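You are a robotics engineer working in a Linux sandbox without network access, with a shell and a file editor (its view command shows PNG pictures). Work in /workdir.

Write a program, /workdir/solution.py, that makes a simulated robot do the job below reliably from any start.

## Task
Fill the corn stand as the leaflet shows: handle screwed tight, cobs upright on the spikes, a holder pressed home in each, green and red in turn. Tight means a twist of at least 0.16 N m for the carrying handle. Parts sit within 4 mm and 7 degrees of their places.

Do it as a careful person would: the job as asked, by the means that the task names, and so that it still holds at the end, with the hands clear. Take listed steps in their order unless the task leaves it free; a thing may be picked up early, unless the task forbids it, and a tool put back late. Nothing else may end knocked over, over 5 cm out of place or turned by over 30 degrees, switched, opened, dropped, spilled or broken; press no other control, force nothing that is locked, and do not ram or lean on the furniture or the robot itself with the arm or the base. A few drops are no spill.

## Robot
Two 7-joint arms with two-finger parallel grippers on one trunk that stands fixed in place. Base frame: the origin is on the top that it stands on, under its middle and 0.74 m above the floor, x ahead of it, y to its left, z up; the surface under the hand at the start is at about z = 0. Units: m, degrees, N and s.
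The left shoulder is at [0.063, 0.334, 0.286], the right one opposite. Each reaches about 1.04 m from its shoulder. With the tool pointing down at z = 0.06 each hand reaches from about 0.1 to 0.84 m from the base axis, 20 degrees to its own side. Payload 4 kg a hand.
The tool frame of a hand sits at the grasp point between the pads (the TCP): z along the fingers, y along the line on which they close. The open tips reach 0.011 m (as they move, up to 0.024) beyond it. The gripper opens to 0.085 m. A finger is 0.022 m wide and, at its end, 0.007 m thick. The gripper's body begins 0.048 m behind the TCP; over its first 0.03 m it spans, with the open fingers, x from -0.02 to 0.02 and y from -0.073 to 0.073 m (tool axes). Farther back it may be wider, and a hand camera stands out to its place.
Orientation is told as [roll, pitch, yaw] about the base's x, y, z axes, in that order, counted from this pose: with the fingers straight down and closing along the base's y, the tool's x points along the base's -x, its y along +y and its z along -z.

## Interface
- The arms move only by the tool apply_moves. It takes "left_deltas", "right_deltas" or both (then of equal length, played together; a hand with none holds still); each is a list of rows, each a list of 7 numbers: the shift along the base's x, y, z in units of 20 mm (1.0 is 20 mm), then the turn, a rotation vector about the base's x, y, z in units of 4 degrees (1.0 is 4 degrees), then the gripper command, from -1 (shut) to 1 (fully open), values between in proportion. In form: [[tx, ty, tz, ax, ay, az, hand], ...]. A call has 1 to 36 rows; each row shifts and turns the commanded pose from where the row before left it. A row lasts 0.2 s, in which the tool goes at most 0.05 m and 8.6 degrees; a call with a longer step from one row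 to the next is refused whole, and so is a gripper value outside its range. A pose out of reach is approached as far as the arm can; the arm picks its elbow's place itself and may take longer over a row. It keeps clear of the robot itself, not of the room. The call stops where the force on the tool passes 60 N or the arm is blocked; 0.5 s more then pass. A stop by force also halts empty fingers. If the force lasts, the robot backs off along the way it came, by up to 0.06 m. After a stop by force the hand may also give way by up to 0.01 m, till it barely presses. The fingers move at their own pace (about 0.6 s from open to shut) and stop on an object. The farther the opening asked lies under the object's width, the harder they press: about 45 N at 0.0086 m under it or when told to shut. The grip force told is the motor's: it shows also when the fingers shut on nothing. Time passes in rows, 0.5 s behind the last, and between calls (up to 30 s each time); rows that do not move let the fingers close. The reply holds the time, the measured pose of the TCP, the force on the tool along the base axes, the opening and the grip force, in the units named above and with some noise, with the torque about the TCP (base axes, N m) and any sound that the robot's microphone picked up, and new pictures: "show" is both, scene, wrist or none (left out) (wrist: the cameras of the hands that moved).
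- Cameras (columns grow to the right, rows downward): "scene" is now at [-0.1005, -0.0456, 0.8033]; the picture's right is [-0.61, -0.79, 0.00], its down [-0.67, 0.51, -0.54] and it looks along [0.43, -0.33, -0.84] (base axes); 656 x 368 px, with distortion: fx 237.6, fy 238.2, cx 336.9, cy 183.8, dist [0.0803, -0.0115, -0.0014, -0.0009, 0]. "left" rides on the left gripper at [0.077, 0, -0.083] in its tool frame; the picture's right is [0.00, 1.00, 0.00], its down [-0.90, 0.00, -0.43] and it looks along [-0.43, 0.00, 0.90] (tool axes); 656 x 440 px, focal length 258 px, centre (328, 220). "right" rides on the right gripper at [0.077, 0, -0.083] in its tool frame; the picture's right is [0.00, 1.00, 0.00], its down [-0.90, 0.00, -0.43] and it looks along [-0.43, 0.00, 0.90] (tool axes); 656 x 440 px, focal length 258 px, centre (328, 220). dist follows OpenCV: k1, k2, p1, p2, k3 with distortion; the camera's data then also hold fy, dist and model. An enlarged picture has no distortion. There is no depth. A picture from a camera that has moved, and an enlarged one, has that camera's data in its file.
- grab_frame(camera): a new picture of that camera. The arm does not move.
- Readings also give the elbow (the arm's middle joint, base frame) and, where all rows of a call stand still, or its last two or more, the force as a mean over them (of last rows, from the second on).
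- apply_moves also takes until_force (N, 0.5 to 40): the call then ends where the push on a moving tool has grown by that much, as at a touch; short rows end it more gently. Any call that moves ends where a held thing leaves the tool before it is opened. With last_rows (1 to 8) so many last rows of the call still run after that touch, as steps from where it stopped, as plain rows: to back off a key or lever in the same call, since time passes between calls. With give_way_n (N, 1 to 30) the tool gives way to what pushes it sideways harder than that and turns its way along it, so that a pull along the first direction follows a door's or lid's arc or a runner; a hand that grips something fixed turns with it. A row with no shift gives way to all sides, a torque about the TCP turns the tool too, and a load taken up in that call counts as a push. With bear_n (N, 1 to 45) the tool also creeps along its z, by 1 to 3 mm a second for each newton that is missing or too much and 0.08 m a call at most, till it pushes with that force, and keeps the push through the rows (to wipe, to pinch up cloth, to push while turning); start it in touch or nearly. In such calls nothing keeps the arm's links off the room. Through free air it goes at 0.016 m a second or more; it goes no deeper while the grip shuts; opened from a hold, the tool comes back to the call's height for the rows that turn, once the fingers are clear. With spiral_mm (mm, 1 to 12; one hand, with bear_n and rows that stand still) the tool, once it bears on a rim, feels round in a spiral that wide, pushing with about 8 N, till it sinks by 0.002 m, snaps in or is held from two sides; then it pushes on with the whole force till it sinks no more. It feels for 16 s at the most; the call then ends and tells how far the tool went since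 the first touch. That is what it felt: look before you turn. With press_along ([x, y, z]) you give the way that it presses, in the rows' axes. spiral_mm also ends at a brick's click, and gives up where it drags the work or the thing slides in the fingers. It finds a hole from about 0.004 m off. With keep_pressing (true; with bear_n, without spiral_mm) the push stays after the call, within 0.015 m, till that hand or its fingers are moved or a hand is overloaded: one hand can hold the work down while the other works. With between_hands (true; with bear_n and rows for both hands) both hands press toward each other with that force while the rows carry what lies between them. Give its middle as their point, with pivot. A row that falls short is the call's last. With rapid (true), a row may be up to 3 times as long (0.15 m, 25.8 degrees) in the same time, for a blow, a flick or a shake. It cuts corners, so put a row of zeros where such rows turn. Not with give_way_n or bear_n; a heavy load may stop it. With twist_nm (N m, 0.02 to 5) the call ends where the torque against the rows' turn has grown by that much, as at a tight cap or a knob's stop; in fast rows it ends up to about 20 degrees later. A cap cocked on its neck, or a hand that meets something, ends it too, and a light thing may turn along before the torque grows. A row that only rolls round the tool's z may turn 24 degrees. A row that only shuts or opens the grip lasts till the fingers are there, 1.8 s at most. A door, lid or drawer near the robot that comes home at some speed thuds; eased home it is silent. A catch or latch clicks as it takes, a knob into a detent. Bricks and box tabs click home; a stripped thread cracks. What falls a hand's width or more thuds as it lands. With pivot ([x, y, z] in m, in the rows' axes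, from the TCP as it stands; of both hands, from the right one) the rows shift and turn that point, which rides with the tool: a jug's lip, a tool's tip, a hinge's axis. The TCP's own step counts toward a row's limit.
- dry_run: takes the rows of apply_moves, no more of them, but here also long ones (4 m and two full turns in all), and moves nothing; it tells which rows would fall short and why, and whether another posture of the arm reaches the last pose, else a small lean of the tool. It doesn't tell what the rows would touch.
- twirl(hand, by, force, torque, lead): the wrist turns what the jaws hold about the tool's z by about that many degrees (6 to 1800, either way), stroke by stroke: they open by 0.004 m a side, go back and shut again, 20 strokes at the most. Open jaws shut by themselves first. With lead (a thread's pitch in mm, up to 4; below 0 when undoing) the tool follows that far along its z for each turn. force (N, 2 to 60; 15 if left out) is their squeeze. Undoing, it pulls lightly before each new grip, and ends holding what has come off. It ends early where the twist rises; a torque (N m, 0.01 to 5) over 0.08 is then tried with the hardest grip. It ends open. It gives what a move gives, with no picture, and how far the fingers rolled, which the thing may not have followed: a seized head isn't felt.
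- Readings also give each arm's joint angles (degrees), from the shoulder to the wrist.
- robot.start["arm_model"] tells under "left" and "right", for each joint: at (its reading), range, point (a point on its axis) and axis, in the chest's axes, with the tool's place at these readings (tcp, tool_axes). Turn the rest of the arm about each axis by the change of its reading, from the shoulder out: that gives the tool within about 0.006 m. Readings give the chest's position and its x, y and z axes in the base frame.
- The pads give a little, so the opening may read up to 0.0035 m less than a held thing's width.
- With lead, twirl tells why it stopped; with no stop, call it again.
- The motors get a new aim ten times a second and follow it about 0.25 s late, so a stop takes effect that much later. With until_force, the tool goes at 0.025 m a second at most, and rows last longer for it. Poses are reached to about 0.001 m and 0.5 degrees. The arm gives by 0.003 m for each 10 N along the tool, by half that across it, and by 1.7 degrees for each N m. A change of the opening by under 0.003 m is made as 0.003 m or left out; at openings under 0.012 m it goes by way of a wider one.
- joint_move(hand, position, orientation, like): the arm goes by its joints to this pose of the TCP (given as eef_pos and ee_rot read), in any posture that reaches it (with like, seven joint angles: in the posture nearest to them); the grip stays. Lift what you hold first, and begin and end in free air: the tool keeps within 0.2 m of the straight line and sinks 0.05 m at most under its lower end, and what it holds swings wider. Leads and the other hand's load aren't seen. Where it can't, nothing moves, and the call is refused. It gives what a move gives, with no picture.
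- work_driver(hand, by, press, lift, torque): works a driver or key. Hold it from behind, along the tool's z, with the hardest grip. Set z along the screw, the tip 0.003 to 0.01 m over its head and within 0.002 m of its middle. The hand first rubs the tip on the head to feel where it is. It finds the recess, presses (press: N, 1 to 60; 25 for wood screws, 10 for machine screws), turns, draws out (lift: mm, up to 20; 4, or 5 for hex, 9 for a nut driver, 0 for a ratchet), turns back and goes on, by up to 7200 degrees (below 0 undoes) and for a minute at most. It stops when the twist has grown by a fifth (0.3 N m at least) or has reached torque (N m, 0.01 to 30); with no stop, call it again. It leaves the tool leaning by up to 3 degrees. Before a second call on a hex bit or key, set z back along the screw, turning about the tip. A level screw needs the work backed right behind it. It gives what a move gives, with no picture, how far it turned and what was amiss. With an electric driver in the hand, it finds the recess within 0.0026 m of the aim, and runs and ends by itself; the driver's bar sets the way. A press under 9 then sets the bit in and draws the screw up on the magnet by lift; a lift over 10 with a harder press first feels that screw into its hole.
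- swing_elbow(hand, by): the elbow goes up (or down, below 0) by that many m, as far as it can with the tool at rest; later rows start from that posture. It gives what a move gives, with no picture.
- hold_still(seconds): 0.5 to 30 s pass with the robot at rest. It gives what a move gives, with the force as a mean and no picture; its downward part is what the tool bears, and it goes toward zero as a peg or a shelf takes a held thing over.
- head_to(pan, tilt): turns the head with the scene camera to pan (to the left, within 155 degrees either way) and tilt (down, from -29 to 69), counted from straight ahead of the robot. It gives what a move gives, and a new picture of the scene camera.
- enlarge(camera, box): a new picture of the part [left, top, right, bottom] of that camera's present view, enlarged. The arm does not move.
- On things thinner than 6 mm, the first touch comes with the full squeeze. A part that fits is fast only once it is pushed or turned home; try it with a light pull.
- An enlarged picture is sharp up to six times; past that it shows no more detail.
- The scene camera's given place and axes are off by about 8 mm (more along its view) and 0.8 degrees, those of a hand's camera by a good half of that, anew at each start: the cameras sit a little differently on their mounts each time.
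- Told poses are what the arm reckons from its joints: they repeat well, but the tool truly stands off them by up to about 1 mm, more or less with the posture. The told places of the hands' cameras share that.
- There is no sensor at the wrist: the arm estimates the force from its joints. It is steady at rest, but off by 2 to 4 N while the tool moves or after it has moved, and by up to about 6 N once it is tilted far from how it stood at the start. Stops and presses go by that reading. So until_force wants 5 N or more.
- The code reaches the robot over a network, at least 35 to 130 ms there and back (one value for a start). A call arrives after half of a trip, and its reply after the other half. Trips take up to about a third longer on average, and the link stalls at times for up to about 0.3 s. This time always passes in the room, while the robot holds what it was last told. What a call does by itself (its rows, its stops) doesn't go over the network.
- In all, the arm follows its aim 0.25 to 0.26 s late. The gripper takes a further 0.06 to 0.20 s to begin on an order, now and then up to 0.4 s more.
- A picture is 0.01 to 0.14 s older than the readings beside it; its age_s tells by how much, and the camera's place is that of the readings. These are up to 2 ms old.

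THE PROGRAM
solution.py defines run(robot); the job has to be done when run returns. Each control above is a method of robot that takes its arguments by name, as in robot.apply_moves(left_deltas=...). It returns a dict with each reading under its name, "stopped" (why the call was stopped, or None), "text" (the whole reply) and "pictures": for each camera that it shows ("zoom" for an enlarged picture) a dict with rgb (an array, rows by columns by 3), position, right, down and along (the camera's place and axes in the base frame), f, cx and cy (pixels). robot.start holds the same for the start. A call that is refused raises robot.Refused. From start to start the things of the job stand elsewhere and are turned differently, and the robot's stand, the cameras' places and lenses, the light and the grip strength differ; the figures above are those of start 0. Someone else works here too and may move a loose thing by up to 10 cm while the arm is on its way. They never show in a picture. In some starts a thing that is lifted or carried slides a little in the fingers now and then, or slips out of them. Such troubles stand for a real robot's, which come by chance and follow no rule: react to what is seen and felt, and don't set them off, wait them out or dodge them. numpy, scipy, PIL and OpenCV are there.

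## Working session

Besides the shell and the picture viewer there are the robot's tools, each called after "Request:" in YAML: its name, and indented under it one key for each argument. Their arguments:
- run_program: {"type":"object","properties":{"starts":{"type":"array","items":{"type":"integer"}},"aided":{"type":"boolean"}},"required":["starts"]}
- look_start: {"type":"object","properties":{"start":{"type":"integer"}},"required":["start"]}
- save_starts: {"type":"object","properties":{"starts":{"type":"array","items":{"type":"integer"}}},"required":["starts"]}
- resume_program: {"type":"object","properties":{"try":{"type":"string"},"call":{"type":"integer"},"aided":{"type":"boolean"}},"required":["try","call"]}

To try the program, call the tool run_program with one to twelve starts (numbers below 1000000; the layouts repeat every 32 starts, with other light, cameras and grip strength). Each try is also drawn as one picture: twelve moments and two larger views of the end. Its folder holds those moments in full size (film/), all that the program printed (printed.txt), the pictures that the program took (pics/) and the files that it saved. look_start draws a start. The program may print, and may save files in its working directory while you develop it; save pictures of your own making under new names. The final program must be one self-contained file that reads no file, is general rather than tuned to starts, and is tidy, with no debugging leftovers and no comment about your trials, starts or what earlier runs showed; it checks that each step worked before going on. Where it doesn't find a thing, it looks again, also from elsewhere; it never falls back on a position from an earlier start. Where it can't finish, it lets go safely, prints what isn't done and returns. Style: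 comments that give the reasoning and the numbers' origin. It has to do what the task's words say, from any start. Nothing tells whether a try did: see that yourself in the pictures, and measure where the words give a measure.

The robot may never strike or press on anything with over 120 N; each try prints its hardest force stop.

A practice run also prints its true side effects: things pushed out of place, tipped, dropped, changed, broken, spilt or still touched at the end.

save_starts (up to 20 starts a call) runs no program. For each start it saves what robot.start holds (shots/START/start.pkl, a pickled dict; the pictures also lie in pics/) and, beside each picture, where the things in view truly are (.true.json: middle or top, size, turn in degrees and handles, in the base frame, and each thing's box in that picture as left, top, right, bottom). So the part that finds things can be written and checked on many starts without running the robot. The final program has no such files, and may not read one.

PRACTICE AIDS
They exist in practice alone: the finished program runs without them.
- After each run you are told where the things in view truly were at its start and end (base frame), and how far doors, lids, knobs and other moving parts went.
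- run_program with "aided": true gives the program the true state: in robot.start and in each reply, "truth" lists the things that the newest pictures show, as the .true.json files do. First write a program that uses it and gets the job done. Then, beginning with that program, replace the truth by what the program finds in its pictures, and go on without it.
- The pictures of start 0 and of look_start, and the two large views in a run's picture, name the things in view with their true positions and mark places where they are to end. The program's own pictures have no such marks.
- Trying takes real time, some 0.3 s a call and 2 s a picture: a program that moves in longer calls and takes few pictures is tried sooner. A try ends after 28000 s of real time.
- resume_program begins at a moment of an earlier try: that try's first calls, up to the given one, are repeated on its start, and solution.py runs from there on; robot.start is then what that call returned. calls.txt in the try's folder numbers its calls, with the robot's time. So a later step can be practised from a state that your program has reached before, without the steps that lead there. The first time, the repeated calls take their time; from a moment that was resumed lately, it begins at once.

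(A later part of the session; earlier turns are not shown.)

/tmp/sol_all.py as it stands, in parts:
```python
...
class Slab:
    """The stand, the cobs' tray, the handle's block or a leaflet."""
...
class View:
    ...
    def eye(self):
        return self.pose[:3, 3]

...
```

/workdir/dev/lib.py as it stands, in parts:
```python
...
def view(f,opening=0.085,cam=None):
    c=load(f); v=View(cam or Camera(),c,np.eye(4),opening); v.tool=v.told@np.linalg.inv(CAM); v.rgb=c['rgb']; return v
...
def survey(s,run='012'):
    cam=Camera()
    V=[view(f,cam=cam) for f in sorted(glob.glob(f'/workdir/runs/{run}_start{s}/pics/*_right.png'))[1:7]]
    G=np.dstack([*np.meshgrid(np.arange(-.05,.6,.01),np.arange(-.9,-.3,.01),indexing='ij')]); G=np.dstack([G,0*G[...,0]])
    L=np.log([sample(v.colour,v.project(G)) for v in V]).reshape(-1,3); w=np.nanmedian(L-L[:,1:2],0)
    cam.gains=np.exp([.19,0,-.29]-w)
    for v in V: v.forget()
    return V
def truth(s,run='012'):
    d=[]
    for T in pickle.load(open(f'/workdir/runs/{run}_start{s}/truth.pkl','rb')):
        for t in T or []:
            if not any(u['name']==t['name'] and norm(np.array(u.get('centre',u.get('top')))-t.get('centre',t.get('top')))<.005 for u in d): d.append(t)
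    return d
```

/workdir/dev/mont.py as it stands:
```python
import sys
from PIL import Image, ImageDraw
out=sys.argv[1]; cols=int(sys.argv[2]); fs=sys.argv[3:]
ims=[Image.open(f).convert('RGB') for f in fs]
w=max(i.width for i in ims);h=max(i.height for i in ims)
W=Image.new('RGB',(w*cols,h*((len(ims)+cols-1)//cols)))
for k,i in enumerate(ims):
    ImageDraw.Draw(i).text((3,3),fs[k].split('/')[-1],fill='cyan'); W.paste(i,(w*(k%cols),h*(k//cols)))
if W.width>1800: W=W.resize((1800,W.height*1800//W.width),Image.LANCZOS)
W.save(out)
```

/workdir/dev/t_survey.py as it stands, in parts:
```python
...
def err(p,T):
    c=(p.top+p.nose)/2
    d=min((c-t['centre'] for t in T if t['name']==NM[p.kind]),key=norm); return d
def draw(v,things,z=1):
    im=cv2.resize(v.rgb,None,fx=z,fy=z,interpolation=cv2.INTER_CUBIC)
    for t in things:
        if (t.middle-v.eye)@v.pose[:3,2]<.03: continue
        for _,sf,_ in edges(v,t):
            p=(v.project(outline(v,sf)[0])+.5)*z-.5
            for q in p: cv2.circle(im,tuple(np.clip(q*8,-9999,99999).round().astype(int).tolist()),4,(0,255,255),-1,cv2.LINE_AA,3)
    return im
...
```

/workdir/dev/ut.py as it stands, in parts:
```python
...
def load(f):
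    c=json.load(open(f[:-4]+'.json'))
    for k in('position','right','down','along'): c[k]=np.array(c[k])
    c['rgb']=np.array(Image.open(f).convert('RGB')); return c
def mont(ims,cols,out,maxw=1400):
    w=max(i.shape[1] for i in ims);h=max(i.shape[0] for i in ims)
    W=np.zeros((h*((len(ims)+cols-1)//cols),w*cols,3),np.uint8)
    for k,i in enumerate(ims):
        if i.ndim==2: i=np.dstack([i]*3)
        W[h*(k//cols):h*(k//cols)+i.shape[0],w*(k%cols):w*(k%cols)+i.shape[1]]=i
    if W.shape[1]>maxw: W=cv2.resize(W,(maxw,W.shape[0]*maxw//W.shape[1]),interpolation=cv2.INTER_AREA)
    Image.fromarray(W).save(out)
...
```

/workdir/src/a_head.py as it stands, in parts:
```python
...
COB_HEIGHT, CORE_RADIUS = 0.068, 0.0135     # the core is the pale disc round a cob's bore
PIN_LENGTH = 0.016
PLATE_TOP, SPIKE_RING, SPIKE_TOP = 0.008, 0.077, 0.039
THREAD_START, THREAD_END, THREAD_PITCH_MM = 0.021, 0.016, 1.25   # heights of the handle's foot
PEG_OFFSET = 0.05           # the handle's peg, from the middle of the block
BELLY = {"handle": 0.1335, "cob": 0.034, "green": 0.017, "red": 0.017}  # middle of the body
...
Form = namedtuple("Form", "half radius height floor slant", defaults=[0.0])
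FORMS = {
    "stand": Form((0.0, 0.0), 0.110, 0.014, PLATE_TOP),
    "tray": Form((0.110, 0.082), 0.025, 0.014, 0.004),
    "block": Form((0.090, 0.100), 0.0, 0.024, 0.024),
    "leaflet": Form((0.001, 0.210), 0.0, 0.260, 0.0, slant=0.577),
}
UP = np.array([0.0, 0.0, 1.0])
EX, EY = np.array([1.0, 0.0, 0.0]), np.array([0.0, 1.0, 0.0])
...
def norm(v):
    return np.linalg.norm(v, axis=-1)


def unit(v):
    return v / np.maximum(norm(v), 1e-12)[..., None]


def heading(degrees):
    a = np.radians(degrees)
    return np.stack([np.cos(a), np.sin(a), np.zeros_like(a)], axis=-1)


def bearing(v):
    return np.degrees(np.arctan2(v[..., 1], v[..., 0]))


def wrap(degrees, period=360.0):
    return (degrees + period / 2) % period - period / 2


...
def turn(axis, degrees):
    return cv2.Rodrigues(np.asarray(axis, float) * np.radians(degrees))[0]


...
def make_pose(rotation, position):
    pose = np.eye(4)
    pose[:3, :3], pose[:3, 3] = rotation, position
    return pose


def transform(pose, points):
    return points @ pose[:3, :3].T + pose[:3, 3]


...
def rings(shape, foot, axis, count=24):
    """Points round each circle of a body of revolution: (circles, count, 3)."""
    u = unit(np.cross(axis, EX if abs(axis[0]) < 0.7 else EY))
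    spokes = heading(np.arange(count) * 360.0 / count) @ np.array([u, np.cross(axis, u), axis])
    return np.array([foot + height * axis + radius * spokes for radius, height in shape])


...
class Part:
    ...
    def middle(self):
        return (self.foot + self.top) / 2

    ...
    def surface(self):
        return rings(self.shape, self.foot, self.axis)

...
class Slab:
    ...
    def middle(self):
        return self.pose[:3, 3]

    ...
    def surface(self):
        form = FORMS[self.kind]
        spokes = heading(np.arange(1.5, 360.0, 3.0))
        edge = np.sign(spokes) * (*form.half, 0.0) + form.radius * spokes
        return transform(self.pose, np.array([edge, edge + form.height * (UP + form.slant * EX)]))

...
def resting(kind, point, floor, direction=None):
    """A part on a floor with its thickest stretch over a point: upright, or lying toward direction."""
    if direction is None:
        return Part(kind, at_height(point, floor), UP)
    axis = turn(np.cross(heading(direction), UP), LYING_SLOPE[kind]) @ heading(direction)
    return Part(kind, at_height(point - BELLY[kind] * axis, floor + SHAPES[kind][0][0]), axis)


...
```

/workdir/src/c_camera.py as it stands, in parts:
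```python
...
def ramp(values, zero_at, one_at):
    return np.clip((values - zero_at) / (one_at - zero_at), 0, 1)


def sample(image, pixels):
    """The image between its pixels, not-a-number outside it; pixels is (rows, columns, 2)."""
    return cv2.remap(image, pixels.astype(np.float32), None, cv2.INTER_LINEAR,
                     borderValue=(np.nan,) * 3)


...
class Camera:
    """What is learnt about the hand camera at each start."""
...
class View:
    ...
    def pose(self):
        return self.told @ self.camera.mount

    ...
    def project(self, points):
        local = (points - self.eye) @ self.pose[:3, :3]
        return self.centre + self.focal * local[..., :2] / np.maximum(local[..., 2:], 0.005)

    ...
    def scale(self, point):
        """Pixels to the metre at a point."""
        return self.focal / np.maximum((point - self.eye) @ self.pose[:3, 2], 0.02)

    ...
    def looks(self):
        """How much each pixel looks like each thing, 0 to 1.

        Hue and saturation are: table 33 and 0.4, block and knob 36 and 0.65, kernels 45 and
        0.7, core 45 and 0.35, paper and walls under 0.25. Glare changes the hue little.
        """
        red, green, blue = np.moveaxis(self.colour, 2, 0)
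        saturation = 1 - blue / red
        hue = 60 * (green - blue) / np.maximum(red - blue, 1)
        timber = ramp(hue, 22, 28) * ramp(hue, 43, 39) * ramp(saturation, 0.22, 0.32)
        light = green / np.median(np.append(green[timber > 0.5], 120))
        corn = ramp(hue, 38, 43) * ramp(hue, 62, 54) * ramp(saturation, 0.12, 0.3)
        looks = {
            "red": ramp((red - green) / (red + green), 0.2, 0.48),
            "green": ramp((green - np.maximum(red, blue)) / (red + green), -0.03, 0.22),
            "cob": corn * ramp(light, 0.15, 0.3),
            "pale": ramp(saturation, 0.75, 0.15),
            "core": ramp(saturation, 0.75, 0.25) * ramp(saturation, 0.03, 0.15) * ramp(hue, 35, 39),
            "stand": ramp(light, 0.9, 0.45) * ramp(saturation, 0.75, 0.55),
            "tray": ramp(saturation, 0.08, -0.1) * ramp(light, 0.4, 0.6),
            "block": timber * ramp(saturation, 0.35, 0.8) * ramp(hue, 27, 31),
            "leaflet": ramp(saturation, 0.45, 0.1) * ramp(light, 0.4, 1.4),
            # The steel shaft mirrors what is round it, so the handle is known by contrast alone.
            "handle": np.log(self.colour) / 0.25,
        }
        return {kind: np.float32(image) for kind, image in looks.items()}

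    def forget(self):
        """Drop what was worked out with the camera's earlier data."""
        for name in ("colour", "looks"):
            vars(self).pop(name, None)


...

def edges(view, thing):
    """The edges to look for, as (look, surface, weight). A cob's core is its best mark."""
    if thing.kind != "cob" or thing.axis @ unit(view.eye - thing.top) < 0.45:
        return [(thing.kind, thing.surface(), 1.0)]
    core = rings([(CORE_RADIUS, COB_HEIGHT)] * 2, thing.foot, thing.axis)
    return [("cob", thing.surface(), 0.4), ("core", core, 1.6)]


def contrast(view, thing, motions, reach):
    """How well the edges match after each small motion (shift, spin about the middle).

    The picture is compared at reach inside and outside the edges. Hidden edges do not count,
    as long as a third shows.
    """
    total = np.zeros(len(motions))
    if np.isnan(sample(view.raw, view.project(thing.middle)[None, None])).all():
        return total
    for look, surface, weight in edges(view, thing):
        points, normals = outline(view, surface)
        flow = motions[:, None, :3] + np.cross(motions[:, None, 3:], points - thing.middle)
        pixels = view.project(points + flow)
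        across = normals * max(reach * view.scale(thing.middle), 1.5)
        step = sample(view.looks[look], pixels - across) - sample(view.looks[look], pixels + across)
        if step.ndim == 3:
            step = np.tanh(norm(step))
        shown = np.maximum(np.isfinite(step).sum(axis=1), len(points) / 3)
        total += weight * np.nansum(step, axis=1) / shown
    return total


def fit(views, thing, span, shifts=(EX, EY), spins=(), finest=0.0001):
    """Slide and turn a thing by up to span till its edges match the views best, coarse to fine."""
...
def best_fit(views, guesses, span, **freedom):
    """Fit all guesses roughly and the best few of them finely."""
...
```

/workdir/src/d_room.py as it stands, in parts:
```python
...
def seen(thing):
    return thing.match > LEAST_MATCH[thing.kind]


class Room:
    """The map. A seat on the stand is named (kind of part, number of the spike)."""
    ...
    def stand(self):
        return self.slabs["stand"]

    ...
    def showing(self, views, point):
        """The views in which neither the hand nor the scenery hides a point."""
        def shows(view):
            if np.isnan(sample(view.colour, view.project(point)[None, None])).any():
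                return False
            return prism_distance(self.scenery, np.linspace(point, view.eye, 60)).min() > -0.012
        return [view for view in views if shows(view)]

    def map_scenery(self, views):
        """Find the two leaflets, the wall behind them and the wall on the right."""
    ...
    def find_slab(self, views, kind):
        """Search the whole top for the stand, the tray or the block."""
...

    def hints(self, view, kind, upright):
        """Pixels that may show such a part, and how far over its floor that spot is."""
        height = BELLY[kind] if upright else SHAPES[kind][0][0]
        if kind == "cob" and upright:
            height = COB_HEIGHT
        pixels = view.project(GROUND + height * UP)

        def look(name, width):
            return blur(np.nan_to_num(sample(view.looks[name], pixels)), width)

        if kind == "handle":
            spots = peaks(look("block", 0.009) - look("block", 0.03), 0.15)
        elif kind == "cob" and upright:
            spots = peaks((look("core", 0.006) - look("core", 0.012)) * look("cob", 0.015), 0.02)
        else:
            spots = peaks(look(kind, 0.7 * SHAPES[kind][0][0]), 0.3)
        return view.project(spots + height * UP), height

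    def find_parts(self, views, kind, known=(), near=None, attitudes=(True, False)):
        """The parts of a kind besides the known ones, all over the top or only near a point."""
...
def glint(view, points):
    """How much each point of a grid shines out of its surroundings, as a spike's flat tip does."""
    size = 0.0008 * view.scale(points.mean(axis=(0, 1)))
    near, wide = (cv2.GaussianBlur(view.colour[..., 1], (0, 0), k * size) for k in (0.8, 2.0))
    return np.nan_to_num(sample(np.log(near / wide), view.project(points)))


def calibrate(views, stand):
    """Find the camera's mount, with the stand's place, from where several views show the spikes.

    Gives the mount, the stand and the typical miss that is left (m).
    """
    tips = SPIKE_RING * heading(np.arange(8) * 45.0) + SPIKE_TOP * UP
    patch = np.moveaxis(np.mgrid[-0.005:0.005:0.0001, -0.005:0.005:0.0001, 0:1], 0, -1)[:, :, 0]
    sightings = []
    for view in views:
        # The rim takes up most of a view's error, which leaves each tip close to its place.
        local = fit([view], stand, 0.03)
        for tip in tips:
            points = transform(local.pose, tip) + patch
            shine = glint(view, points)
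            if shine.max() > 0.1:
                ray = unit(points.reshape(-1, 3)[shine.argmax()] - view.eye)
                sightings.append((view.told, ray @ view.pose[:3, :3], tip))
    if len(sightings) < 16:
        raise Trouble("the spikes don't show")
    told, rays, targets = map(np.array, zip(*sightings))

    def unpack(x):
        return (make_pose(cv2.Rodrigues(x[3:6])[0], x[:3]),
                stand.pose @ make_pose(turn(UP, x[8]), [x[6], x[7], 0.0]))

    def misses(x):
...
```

View /tmp/a.png

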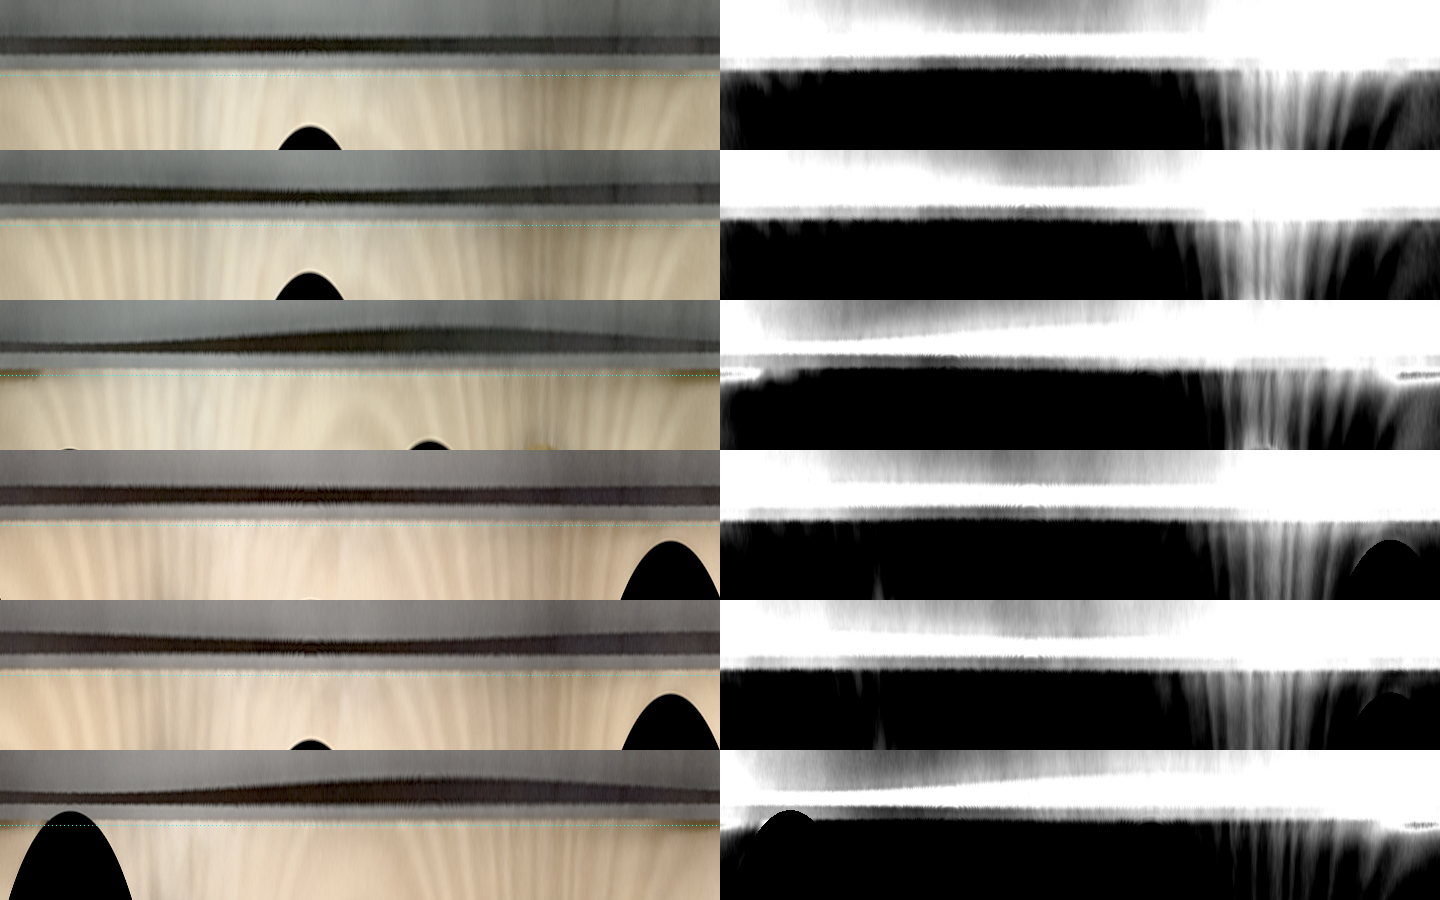

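```bash
cd /workdir && python3 - <<'EOF'
def sub(f,*pairs):
    s=open(f).read()
    for a,b in pairs:
        assert a in s,a
        s=s.replace(a,b)
    open(f,'w').write(s)
open('dev/sub.py','w').write('''def sub(f,*pairs):
    f='/workdir/src/'+f if '/' not in f else f
    s=open(f).read()
    for a,b in pairs:
        if isinstance(a,tuple):
            i=s.index(a[0]); j=s.index(a[1],i) if a[1] else len(s); s=s[:i]+b+s[j:]
        else:
            assert s.count(a)==1,(s.count(a),a)
            s=s.replace(a,b)
    open(f,'w').write(s)
''')
import sys; sys.path.insert(0,'dev')
from sub import sub
sub('a_head.py',('0.008, 0.077, 0.039','0.008, 0.077, 0.0385'),('Form((0.0, 0.0), 0.110,','Form((0.0, 0.0), 0.1087,'))
sub('c_camera.py',('"stand": ramp(light, 0.9, 0.45) * ramp(saturation, 0.75, 0.55),','"stand": ramp(np.log(light), 0.2, -1.2) * ramp(saturation, 0.75, 0.35),'))
sub('d_room.py',(('        local = fit([view], stand, 0.03)','    if len(sightings) < 16'),'''        local = fit([view], stand, 0.03, shifts=(EX, EY, UP))
        found = [(transform(local.pose, hub), hub)] * int(seen(local))
        for tip in tips if view.scale(stand.middle) > 1000 else ():
            points = transform(local.pose, tip) + patch
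            shine = glint(view, points)
            if shine.max() > 0.1:
                weights = np.maximum(shine - 0.7 * shine.max(), 0).ravel()
                found.append((np.average(points.reshape(-1, 3), axis=0, weights=weights), tip))
        sightings += [(view.told, unit(point - view.eye) @ view.pose[:3, :3], target)
                      for point, target in found]
'''),('    patch = np.moveaxis(np.mgrid[-0.005','    hub = FORMS["stand"].height * UP\n    patch = np.moveaxis(np.mgrid[-0.005'),('len(sightings) < 16','len(sightings) < 24'),
('    def hints(self','''    def align_stand(self, views, stand):
        """Turn the stand till its spikes, or what tops them, agree with the views."""
        angles = np.arange(0.0, 360.0, 0.25)
        ring = transform(stand.pose, SPIKE_RING * heading(angles))[None]

        def marks(view, kind):
            if kind == "spike":
                return np.tanh(3 * glint(view, ring + SPIKE_TOP * UP)[0])
            if kind == "cob":
                motions = np.pad(ring[0] - stand.middle, ((0, 0), (0, 3)))
                return contrast(view, resting(kind, stand.middle, PLATE_TOP), motions, 0.001)
            tops = view.project(ring + (PLATE_TOP + COB_HEIGHT + BELLY[kind]) * UP)
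            return 0.3 * np.nan_to_num(sample(view.looks[kind], tops)[0])

        kinds = {spike: "spike" for spike in range(8)}
        kinds.update({spike: kind for kind, spike in self.filled if kind != "handle"})
        mark = {kind: np.mean([marks(v, kind) for v in views], axis=0) for kind in set(kinds.values())}
        # Of turns that look alike, the smallest keeps the spikes' numbers.
        score = sum(np.roll(mark[kind], -spike * len(angles) // 8) for spike, kind in kinds.items())
        best = np.argmax(score - np.abs(wrap(angles)) / 200)
        return replace(stand, pose=stand.pose @ make_pose(turn(UP, angles[best]), np.zeros(3)))

    def hints(self'''))
EOF
cat > dev/t_cal.py <<'EOF'
from t_survey import *
SC=[32,34,37,38,39,40,41,46,47,62]
def allviews(s,run,cam):
    L=pickle.load(open(f'/workdir/runs/{run}_start{s}/log.pkl','rb'))
    fs=[f for f in sorted(glob.glob(f'/workdir/runs/{run}_start{s}/pics/*.png'),key=lambda f:int(f.split('/')[-1].split('_')[0])) if '/000_' not in f]
    out=[]
    for l,f in zip(L,fs):
        v=view(f,l['opening'],cam); v.tool=l['tool']; v.tag=l['tag']; v.truth=l['truth']; v.log=l; v.file=f; out.append(v)
    return out
if __name__=='__main__':
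  ims=[];C={}
  for s in SC:
    V=survey(s,'013'); cam=V[0].camera; A=allviews(s,'013',cam); T=truth(s,'013'); Z=[v for v in A if v.tag=='stand']
    R=Room(np.array([.06,-.33,.286])); R.map_scenery(V); st=R.find_slab(V,'stand')
    l=R.align_stand(Z[:1],fit(Z[:1],st,.03,shifts=(EX,EY,UP))); st.pose=make_pose(l.pose[:3,:3],st.middle); yaw=bearing(l.pose[:3,0])
    Z=Z[:2]+Z[-3:]; W=Z+R.showing(V,st.middle)
    M,st2,res=calibrate(W,st); cam.mount=M
    for v in A+V: v.forget()
    M,st2,res2=calibrate(W,st2); cam.mount=M
    t=[t for t in T if t['name']=='corn stand'][0]
    print(s,(M[:3,3]*1000).round(1),Rotation.from_matrix(M[:3,:3]).as_rotvec(degrees=True).round(2),'res %.2f %.2f'%(res*1000,res2*1000),((st2.middle-t['centre'])[:2]*1000).round(1),round(yaw,1),round(bearing(st2.pose[:3,0]),1),t['yaw'],'rim',[round(norm(fit([v],st2,.005).middle-st2.middle)*1000,1).item() for v in Z],round(fit(Z[:1],st2,.005).match,2))
    C[s]=(cam.mount,cam.gains,st2.pose)
  pickle.dump(C,open('cal013.pkl','wb'))
EOF
cd dev; python3 t_cal.py
cat > t_s2.py <<'EOF'
from t_cal import *
C=pickle.load(open('cal013.pkl','rb')); ims=[]
for s in map(int,sys.argv[1:]):
    cam=Camera(); cam.mount,cam.gains,P=C[s]; A=allviews(s,'013',cam); V=A[:6]; T=truth(s,'013'); R=Room(np.array([.06,-.33,.286]))
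    R.map_scenery(V); print(s,end='')
    for k in('stand','tray','block'):
        R.slabs[k]=b=R.find_slab(V,k); print(' ',k,b.middle[:2],round(bearing(b.pose[:3,0])),round(b.match,2),end='')
    print()
    g=[resting('handle',transform(R.slabs['block'].pose,d*PEG_OFFSET*EX),.024) for d in(1,-1)]
    h=best_fit(R.showing(V,R.slabs['block'].middle),g,.012); h2=fit(A[-1:],h,.01); print('   handle %.2f'%h.match,err(h,T)*1000,'%.2f'%h2.match,err(h2,T)*1000)
    for k in('cob','green','red'):
        F=R.find_parts(V,k,attitudes=(k=='cob',))
        print('  ',k,' '.join('%.2f/%d%s'%(p.match,norm(err(p,T))*1000,'u'*int(p.upright and k!='cob')) for p in F),end='')
    print(); ims.append(draw(A[-1],[h2]))
mont(ims,3,'/tmp/a%s.png'%sys.argv[1],1200)
EOF
(python3 t_s2.py 32 34 37 38 39 > /tmp/o1 2>&1 & sleep 1; python3 t_s2.py 40 41 46 47 62 > /tmp/o2 2>&1; wait; cat /tmp/o1 /tmp/o2)
```

```text
32  stand [ 0.3417 -0.3838] 0 0.51  tray [ 0.2772 -0.1191] 2 0.62  block [ 0.3172 -0.6138] -179 0.15
   handle 0.77 [ 0.8847 -0.1272 -0.5   ] 0.59 [ 0.8847  1.3311 -0.5   ]
   cob 0.69/4 0.68/444 0.63/2 0.62/7 0.62/0 0.59/4 0.57/3 0.56/9 0.55/2 0.41/166 0.35/146 0.33/81   green 0.74/2 0.69/2 0.62/3 0.55/2   red 0.68/1 0.62/103 0.61/0 0.53/2
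34  stand [ 0.3119 -0.3666] 0 0.4  tray [ 0.2858 -0.1051] 0 0.73  block [ 0.3226 -0.6114] 179 0.15
   handle 0.75 [ 1.875  -0.6231 -0.5   ] 0.59 [-0.3125 -0.6231 -0.5   ]
   cob 0.78/5 0.76/3 0.75/3 0.74/2 0.66/3 0.65/4 0.61/3 0.52/427 0.49/177 0.43/369 0.39/12 0.34/437 0.33/359 0.31/477 0.31/224 0.31/166   green 0.70/3 0.67/2 0.53/4   red 0.54/356 0.53/13 0.50/3 0.44/2
37  stand [ 0.0907 -0.6353] 0 0.53  tray [ 0.27   -0.3752] 172 0.65  block [-0.2144 -0.5272] 0 0.22
   handle 0.00 [-484.4461  333.1843   -0.5   ] 0.00 [-484.4461  333.1843   -0.5   ]
   cob 0.89/2 0.80/1 0.75/0 0.75/2 0.72/2 0.67/3 0.65/3 0.62/4 0.38/525 0.36/89 0.33/172 0.31/545   green 0.81/1 0.80/1 0.79/1 0.54/1   red 0.72/1 0.71/2 0.69/0 0.49/2
38  stand [ 0.3109 -0.5709] 0 0.59  tray [ 0.3012 -0.3237] 0 0.68  block [ 0.3182 -0.8148] 0 0.2
   handle 0.84 [ 0.8332  0.3239 -0.5   ] 0.59 [ 0.7291  0.7405 -0.5   ]
   cob 0.76/1 0.71/1 0.69/5 0.65/2 0.63/4 0.59/2 0.54/3 0.45/2 0.42/542 0.32/126 0.30/186   green 0.81/1 0.73/1 0.67/2 0.67/0   red 0.76/2 0.74/2 0.73/1 0.70/1
39  stand [ 0.3111 -0.5715] 0 0.61  tray [ 0.3542 -0.3161] -2 0.58  block [ 0.3178 -0.8153] -180 0.21
   handle 0.88 [ 1.4994 -0.0337 -0.5   ] 0.66 [ 0.9786  0.6955 -0.5   ]
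   cob 0.74/2 0.66/3 0.64/3 0.64/2 0.61/1 0.61/2 0.52/2 0.51/546 0.50/3 0.36/460 0.34/515 0.33/206 0.33/337 0.30/150   green 0.81/1 0.74/1 0.63/2 0.58/1   red 0.77/322 0.67/1 0.65/181 0.63/0
40  stand [ 0.2623 -0.3712] 0 0.47  tray [ 0.2437 -0.13  ] 1 0.75  block [ 0.2647 -0.6147] 0 0.19
   handle 0.90 [ 1.   0.  -0.5] 0.39 [ 3.9167 -7.9167 -0.5   ]
   cob 0.72/3 0.67/2 0.66/2 0.66/6 0.64/3 0.63/9 0.62/3 0.57/6 0.44/145 0.41/150   green 0.72/1 0.71/0 0.61/1 0.60/1u   red 0.82/1 0.80/2 0.80/2 0.73/3
41  stand [ 0.31   -0.5713] 0 0.59  tray [ 0.3625 -0.3348] 1 0.63  block [ 0.3112 -0.8002] -3 0.17
   handle 0.83 [ 2.1704  0.6685 -0.5   ] 0.68 [ 0.2954  0.2519 -0.5   ]
   cob 0.81/2 0.75/5 0.67/1 0.65/4 0.63/8 0.62/3 0.62/3 0.58/4 0.34/109   green 0.83/1 0.67/3 0.64/2 0.64/2   red 0.72/335 0.62/2 0.60/94 0.39/1
46  stand [ 0.3107 -0.5709] 0 0.59  tray [ 0.2732 -0.3224] 0 0.65  block [0.3876 0.4241] -1 0.18
   handle 0.00 [  94.5535 1230.6816   -0.5   ] 0.00 [  94.5535 1230.6816   -0.5   ]
   cob 0.76/1 0.67/2 0.64/551 0.59/3 0.57/2 0.55/2 0.54/8 0.53/3 0.52/547 0.47/8 0.37/247 0.32/558   green 0.78/3 0.75/2 0.67/1 0.64/0   red 0.81/0 0.75/1 0.73/1 0.70/333
47  stand [ 0.3126 -0.3727] 0 0.42  tray [ 0.3274 -0.1253] 174 0.63  block [ 0.316  -0.6151] 1 0.16
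   handle 0.88 [ 0.6634 -0.5422 -0.5   ] 0.57 [ 0.7676  0.9162 -0.5   ]
   cob 0.68/2 0.66/0 0.65/3 0.62/1 0.60/3 0.60/1 0.59/2 0.42/7 0.32/283   green 0.75/1 0.73/1 0.67/1 0.67/3   red 0.69/2 0.66/2 0.64/1 0.58/1
62  stand [ 0.316  -0.3688] 0 0.42  tray [ 0.3678 -0.1156] 2 0.58  block [ 0.3158 -0.6106] -1 0.18
   handle 0.73 [ 2.8185 -0.1639 -0.5   ] 0.63 [-0.8274 -0.0597 -0.5   ]
   cob 0.76/3 0.73/2 0.72/3 0.71/6 0.68/0 0.67/8 0.64/382 0.61/311 0.58/4 0.44/7 0.39/114 0.39/393 0.37/311 0.37/121 0.33/494 0.33/259 0.31/216   green 0.48/4 0.40/14 0.39/8   red 0.62/1 0.61/6 0.52/3u 0.50/3Traceback (most recent call last):
  File "/workdir/dev/t_cal.py", line 17, in <module>
    M,st2,res=calibrate(W,st); cam.mount=M
              ~~~~~~~~~^^^^^^
  File "/tmp/sol_all.py", line 836, in calibrate
    raise Trouble("the spikes don't show")
sol_all.Trouble: the spikes don't show
```

```bash
cd /workdir/dev && python3 - <<'EOF'
from t_cal import *
C=pickle.load(open('cal013.pkl','rb'))
for s in (32,47,62):
    V=survey(s,'013'); cam=V[0].camera; A=allviews(s,'013',cam); Z=[v for v in A if v.tag=='stand']
    R=Room(np.array([.06,-.33,.286])); st=Slab('stand',make_pose(np.eye(3),C[s][2][:3,3]))
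    for v in Z:
        l=fit([v],st,.03,shifts=(EX,EY,UP)); a=R.align_stand([v],l)
        print(s,round(v.scale(st.middle)),round(l.match,2),((l.middle-st.middle)*1000).round(1),bearing(a.pose[:3,0]).round(1), ((transform(v.told@np.linalg.inv(C[s][0])@np.linalg.inv(v.told),st.middle)-st.middle)*1000).round(1))
EOF
```

```text
32 1695 0.4 [ 0.2  1.4 -8.6] -12.7 [ 1.4  3.3 -0.4]
32 1654 0.44 [-0.5  6.1 -6.6] -11.0 [-0.4  3.3  1.4]
32 1612 0.41 [-3.4  1.2 -7.8] -7.7 [-3.3  1.3  0.4]
32 1622 0.39 [-2.8  0.9 -8.1] -1.8 [-3.3  1.3  0.1]
32 1660 0.45 [-4.8 -3.6 -6.7] 0.0 [-2.6 -2.   1.3]
32 1690 0.46 [ 0.5 -0.9 -8.8] 0.2 [ 0.4 -3.5 -0.5]
47 1693 0.35 [ 1.7  0.9 13.8] 1.2 [ 2.   3.8 16.7]
47 1648 0.42 [ 0.5 -2.3  9.1] -7.0 [ 0.6 -4.7 16.6]
47 1620 0.4 [0.6 0.  9.7] -3.0 [ 0.3  0.  17.3]
47 1637 0.31 [ 0.9  0.8 14.1] 4.8 [-1.1  0.6 17.2]
47 1674 0.45 [2.  1.7 9.5] -7.3 [ 3.8  2.7 16.7]
47 1688 0.46 [ 0.6 -2.   9.8] -7.3 [ 0.2 -4.4 16.7]
62 1683 0.39 [0.5 0.9 2.5] 0.5 [-0.2  3.4  5.9]
62 1650 0.41 [-0.3  1.7  2.5] -0.5 [-1.7 -0.4  6.6]
62 1616 0.37 [-0.9 -2.3  3. ] 3.5 [-2.2 -0.9  6.4]
62 1632 0.35 [-1.1 -1.7  2.2] 3.7 [-2.7 -0.7  6.2]
62 1669 0.4 [ 1.1 -3.9  3.3] 1.0 [ 1.2 -1.1  6.5]
62 1689 0.45 [ 1.4 -0.5 -2.5] -7.0 [ 1.9 -2.7  5.9]
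```

```bash
cd /workdir/dev && python3 - <<'EOF'
from sub import sub
sub('c_camera.py',(('def edges(view','def contrast'),'''def edges(view, thing):
    """The edges to look for, as (look, surface, weight)."""
    if thing.kind == "stand":
        inside = rings([(RIM_INSIDE, FORMS["stand"].height)] * 2, thing.middle, UP, 120)
        return [("stand", thing.surface(), 1.0), ("stand", inside, 0.7)]
    if thing.kind == "cob" and thing.axis @ unit(view.eye - thing.top) > 0.45:
        core = rings([(CORE_RADIUS, COB_HEIGHT)] * 2, thing.foot, thing.axis)
        return [("cob", thing.surface(), 0.4), ("core", core, 1.6)]
    return [(thing.kind, thing.surface(), 1.0)]


'''))
sub('a_head.py',('PLATE_TOP, SPIKE_RING, SPIKE_TOP = 0.008, 0.077, 0.0385','PLATE_TOP, RIM_INSIDE = 0.008, 0.106\nSPIKE_RING, SPIKE_TOP = 0.077, 0.0385'))
sub('d_room.py',('''                return np.tanh(3 * glint(view, ring + SPIKE_TOP * UP)[0])''','''                band = ring + unit(ring - stand.middle) * np.arange(-3, 4)[:, None, None] * 0.0005
                return np.tanh(3 * glint(view, band + SPIKE_TOP * UP).max(axis=0))'''))
EOF
python3 t_cal.py; (python3 t_s2.py 32 34 37 38 39 > /tmp/o1 2>&1 & sleep 1; python3 t_s2.py 40 41 46 47 62 > /tmp/o2 2>&1; wait; cat /tmp/o1 /tmp/o2 | grep -v stand); python3 mont.py /tmp/a.png 1 /tmp/a32.png /tmp/a40.png
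```

```text
32 [ 2.  -6.4 -1. ] [-0.52 -0.37 -0.12] res 0.28 0.24 [0.8 0.5] -4.8 -4.7 -5.0 rim [0.2, 0.7, 0.5, 0.4, 0.5] 0.52
34 [-1.5 -5.1  2.1] [-0.31 -0.32 -0.21] res 0.33 0.30 [ 0.1 -0.3] 0.0 0.1 -90.0 rim [0.5, 0.0, 0.4, 0.3, 0.3] 0.63
37 [-0.8 -9.3  5.7] [-0.41 -0.24  0.42] res 0.20 0.19 [-0.2  0.6] 0.2 -0.1 -90.0 rim [0.3, 0.3, 0.3, 0.4, 0.2] 0.61
38 [-8.  -2.3  4.9] [-0.47 -0.26 -0.73] res 0.19 0.18 [0.1 0.1] -0.5 0.0 -90.0 rim [0.0, 0.6, 0.3, 0.1, 0.1] 0.57
39 [-3.8 -3.1  4.3] [-0.64 -0.22  0.08] res 0.27 0.24 [0.6 0. ] 0.2 0.1 -90.0 rim [0.3, 0.4, 0.1, 0.2, 0.4] 0.58
40 [-2.5 -2.   7.4] [-0.1  -0.53  0.08] res 0.27 0.26 [-0.1 -0.1] 0.0 -0.2 -90.0 rim [0.5, 0.4, 0.3, 0.5, 0.5] 0.63
41 [-4.6 -1.1  6.9] [-0.34 -0.1   0.24] res 0.20 0.18 [0.1 0.3] 0.5 0.1 -90.0 rim [0.0, 0.2, 0.3, 0.2, 0.0] 0.59
46 [-4.2 -0.4 -1.8] [-0.57 -0.34  0.3 ] res 0.30 0.31 [ 0.5 -0.7] 0.2 -0.1 -90.0 rim [0.4, 0.4, 0.3, 0.4, 0.5] 0.57
47 [ 1.6 -8.1 16.2] [-0.7  -0.24 -0.15] res 0.35 0.27 [0.3 0.2] 0.0 0.0 -90.0 rim [0.1, 0.4, 0.6, 0.4, 0.6] 0.63
62 [-0.7 -2.4  6.5] [ 0.14 -0.07 -0.28] res 0.36 0.27 [-0.  -0.6] -0.5 -0.1 -90.0 rim [0.4, 0.5, 0.2, 0.5, 0.4] 0.67
   handle 0.79 [ 1.1555  0.2793 -0.5   ] 0.53 [ 1.0513  2.6751 -0.5   ]
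   cob 0.86/1 0.75/0 0.73/0 0.70/2 0.69/2 0.67/0 0.65/185 0.63/0 0.62/430 0.48/167 0.39/0 0.33/157 0.32/199 0.31/273   green 0.84/1 0.78/1 0.76/0 0.75/1   red 0.80/2 0.78/106 0.72/1 0.57/1
   handle 0.85 [-0.2265 -0.4605 -0.5   ] 0.57 [ 0.3985 -0.148  -0.5   ]
   cob 1.00/0 0.83/0 0.82/0 0.76/2 0.74/2 0.70/0 0.69/0 0.65/10 0.52/419 0.44/364 0.42/172 0.35/431 0.34/353 0.31/470 0.31/276   green 0.80/0 0.80/2 0.76/1 0.75/1   red 0.79/355 0.78/1 0.77/1 0.69/2 0.35/390
   handle 0.00 [-491.9488  397.7995   -0.5   ] 0.00 [-491.9488  397.7995   -0.5   ]
   cob 0.93/1 0.93/0 0.90/1 0.89/1 0.87/0 0.86/1 0.85/1 0.82/1 0.36/171 0.34/525 0.34/88   green 0.86/2 0.85/1 0.83/1 0.53/2   red 0.86/0 0.84/1 0.83/1 0.60/1 0.35/448
   handle 0.85 [ 0.0549  0.4863 -0.5   ] 0.59 [ 0.6799  0.3821 -0.5   ]
   cob 0.76/0 0.76/0 0.76/0 0.71/1 0.70/1 0.68/1 0.64/1 0.61/0 0.42/542 0.31/184   green 0.86/1 0.83/0 0.80/0 0.70/2   red 0.85/1 0.84/1 0.82/1 0.78/1
   handle 0.88 [ 1.0544  0.4013 -0.5   ] 0.68 [ 1.0544  0.4013 -0.5   ]
   cob 0.89/2 0.72/2 0.71/2 0.71/2 0.70/0 0.62/1 0.61/1 0.55/1 0.46/537 0.31/158 0.31/336 0.31/524   green 0.84/1 0.77/1 0.76/0 0.59/1   red 0.81/322 0.79/179 0.78/0 0.75/0
   handle 0.89 [ 1.1108  0.9487 -0.5   ] 0.57 [ 0.3817  0.1153 -0.5   ]
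   cob 0.85/1 0.71/2 0.68/1 0.68/2 0.64/3 0.62/8 0.61/6 0.49/2 0.37/157   green 0.76/0 0.71/1 0.62/0 0.55/1u   red 0.81/3 0.78/1 0.77/0 0.76/2
   handle 0.00 [  69.4718 1223.5922   -0.5   ] 0.00 [  69.4718 1223.5922   -0.5   ]
   cob 0.96/1 0.90/1 0.84/1 0.84/1 0.82/1 0.76/1 0.73/1 0.71/2 0.46/108   green 0.89/0 0.85/2 0.84/3 0.78/1   red 0.85/335 0.82/2 0.75/1 0.71/95
   handle 0.83 [ 0.5304 -0.9183 -0.5   ] 0.63 [ 0.4263 -0.1892 -0.5   ]
   cob 0.80/1 0.68/1 0.64/2 0.64/550 0.62/2 0.59/7 0.57/8 0.55/2 0.52/7 0.52/547 0.37/246   green 0.80/1 0.76/1 0.66/1 0.66/0   red 0.83/1 0.81/0 0.75/2 0.68/334
   handle 0.88 [ 0.8823  0.2575 -0.5   ] 0.55 [ 0.6739  0.8825 -0.5   ]
   cob 0.82/0 0.78/0 0.75/0 0.68/0 0.67/1 0.65/1 0.64/0 0.44/0 0.36/152 0.31/281   green 0.80/1 0.77/0 0.72/2 0.69/0   red 0.82/0 0.77/2 0.73/1 0.68/1
   handle 0.87 [ 0.055  -0.5219 -0.5   ] 0.61 [-0.1534 -0.001  -0.5   ]
   cob 0.96/1 0.95/1 0.92/1 0.90/1 0.89/1 0.87/1 0.77/1 0.64/375 0.64/2 0.61/306 0.39/387 0.37/305 0.35/215 0.34/104 0.33/487 0.33/256   green 0.85/1 0.83/1 0.83/1 0.83/0   red 0.93/0 0.84/1 0.83/1u 0.60/1 0.39/540
```

View /tmp/a.png

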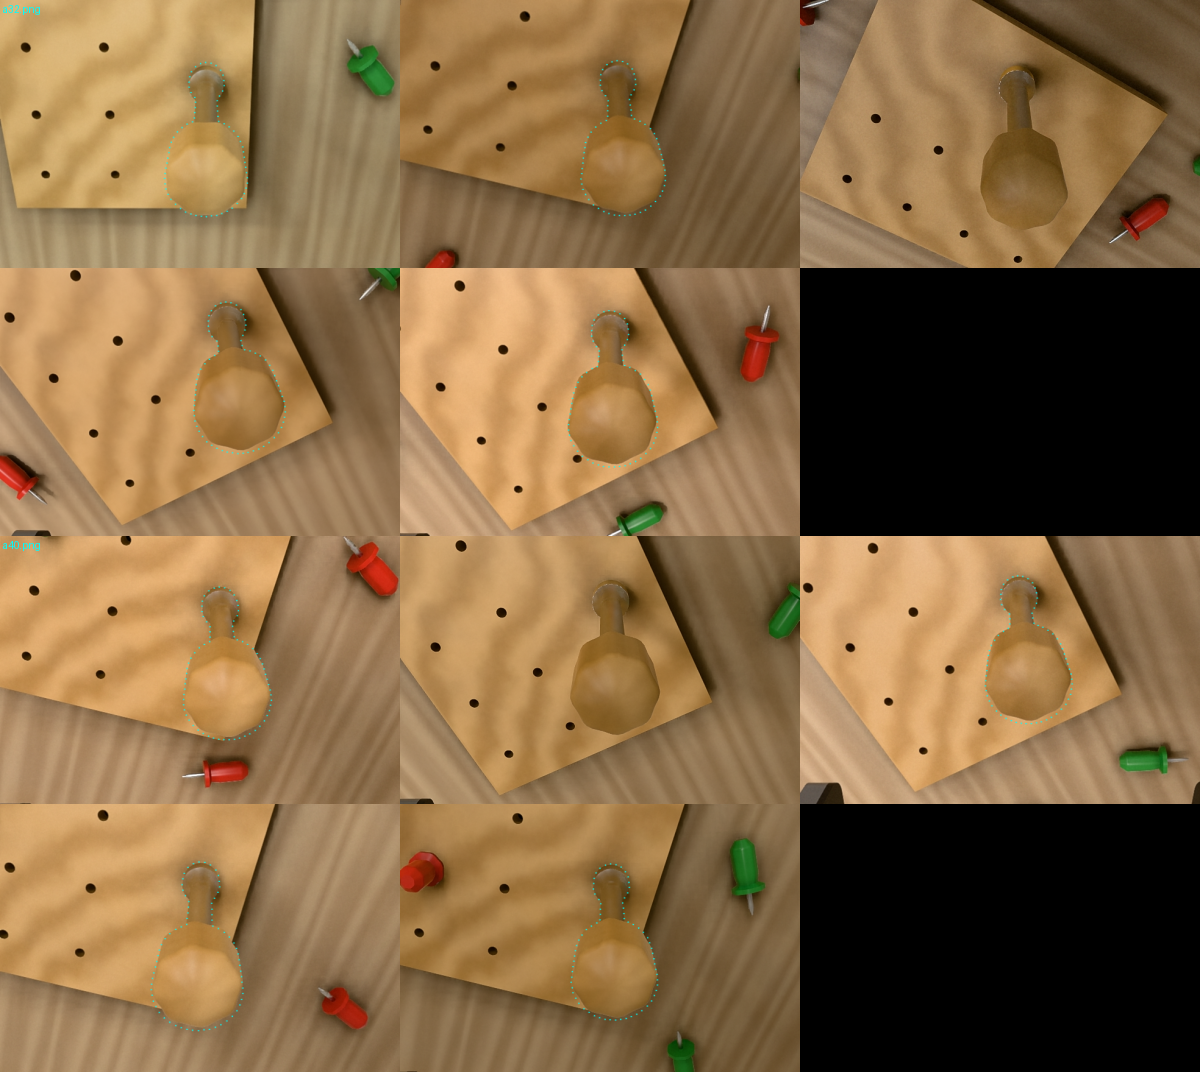

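```bash
cd /workdir/dev && python3 - <<'EOF'
from t_cal import *
C=pickle.load(open('cal013.pkl','rb')); ims=[];fi=[]
for s in SC:
    cam=Camera(); cam.mount,cam.gains,P=C[s]; A=allviews(s,'013',cam); V=A[:6]; T=truth(s,'013'); R=Room(np.array([.06,-.33,.286]))
    v=A[0]; P=transform(v.tool,np.array([[.011,y,z] for z in np.arange(.025,-.0,-.00025) for y in np.r_[np.arange(-.055,-.035,.00025)[:80],np.arange(.035,.055,.00025)[:80]]])).reshape(100,-1,3)
    im=cv2.remap(v.rgb,v.project(P).astype(np.float32),None,cv2.INTER_CUBIC); im[56,::3]=im[::3,50]=im[::3,110]=(0,255,255); fi.append(im)
    if s not in(32,34,40,46,47,62): continue
    R.map_scenery(V)
    for k in('stand','tray'): R.slabs[k]=R.find_slab(V,k)
    for p in R.find_parts(V,'cob',attitudes=(True,)):
        e=norm(err(p,T))
        if (e>.005 and p.match>.45) or (e<.005 and p.match<.45):
            W=R.showing(V,p.top) or V; v=min(W,key=lambda v:norm((v.eye-p.top)[:2])); c=(v.project(p.top)+.5)*3
            im=cv2.getRectSubPix(draw(v,[p],3),(160,160),tuple(c)); cv2.putText(im,'%d %.2f %d n%d'%(s,p.match,e*1000,len(W)),(2,12),0,.45,(255,0,255)); ims.append(im)
mont(fi+ims,10,'/tmp/a.png',1600)
EOF
```

```text
(no output)
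```

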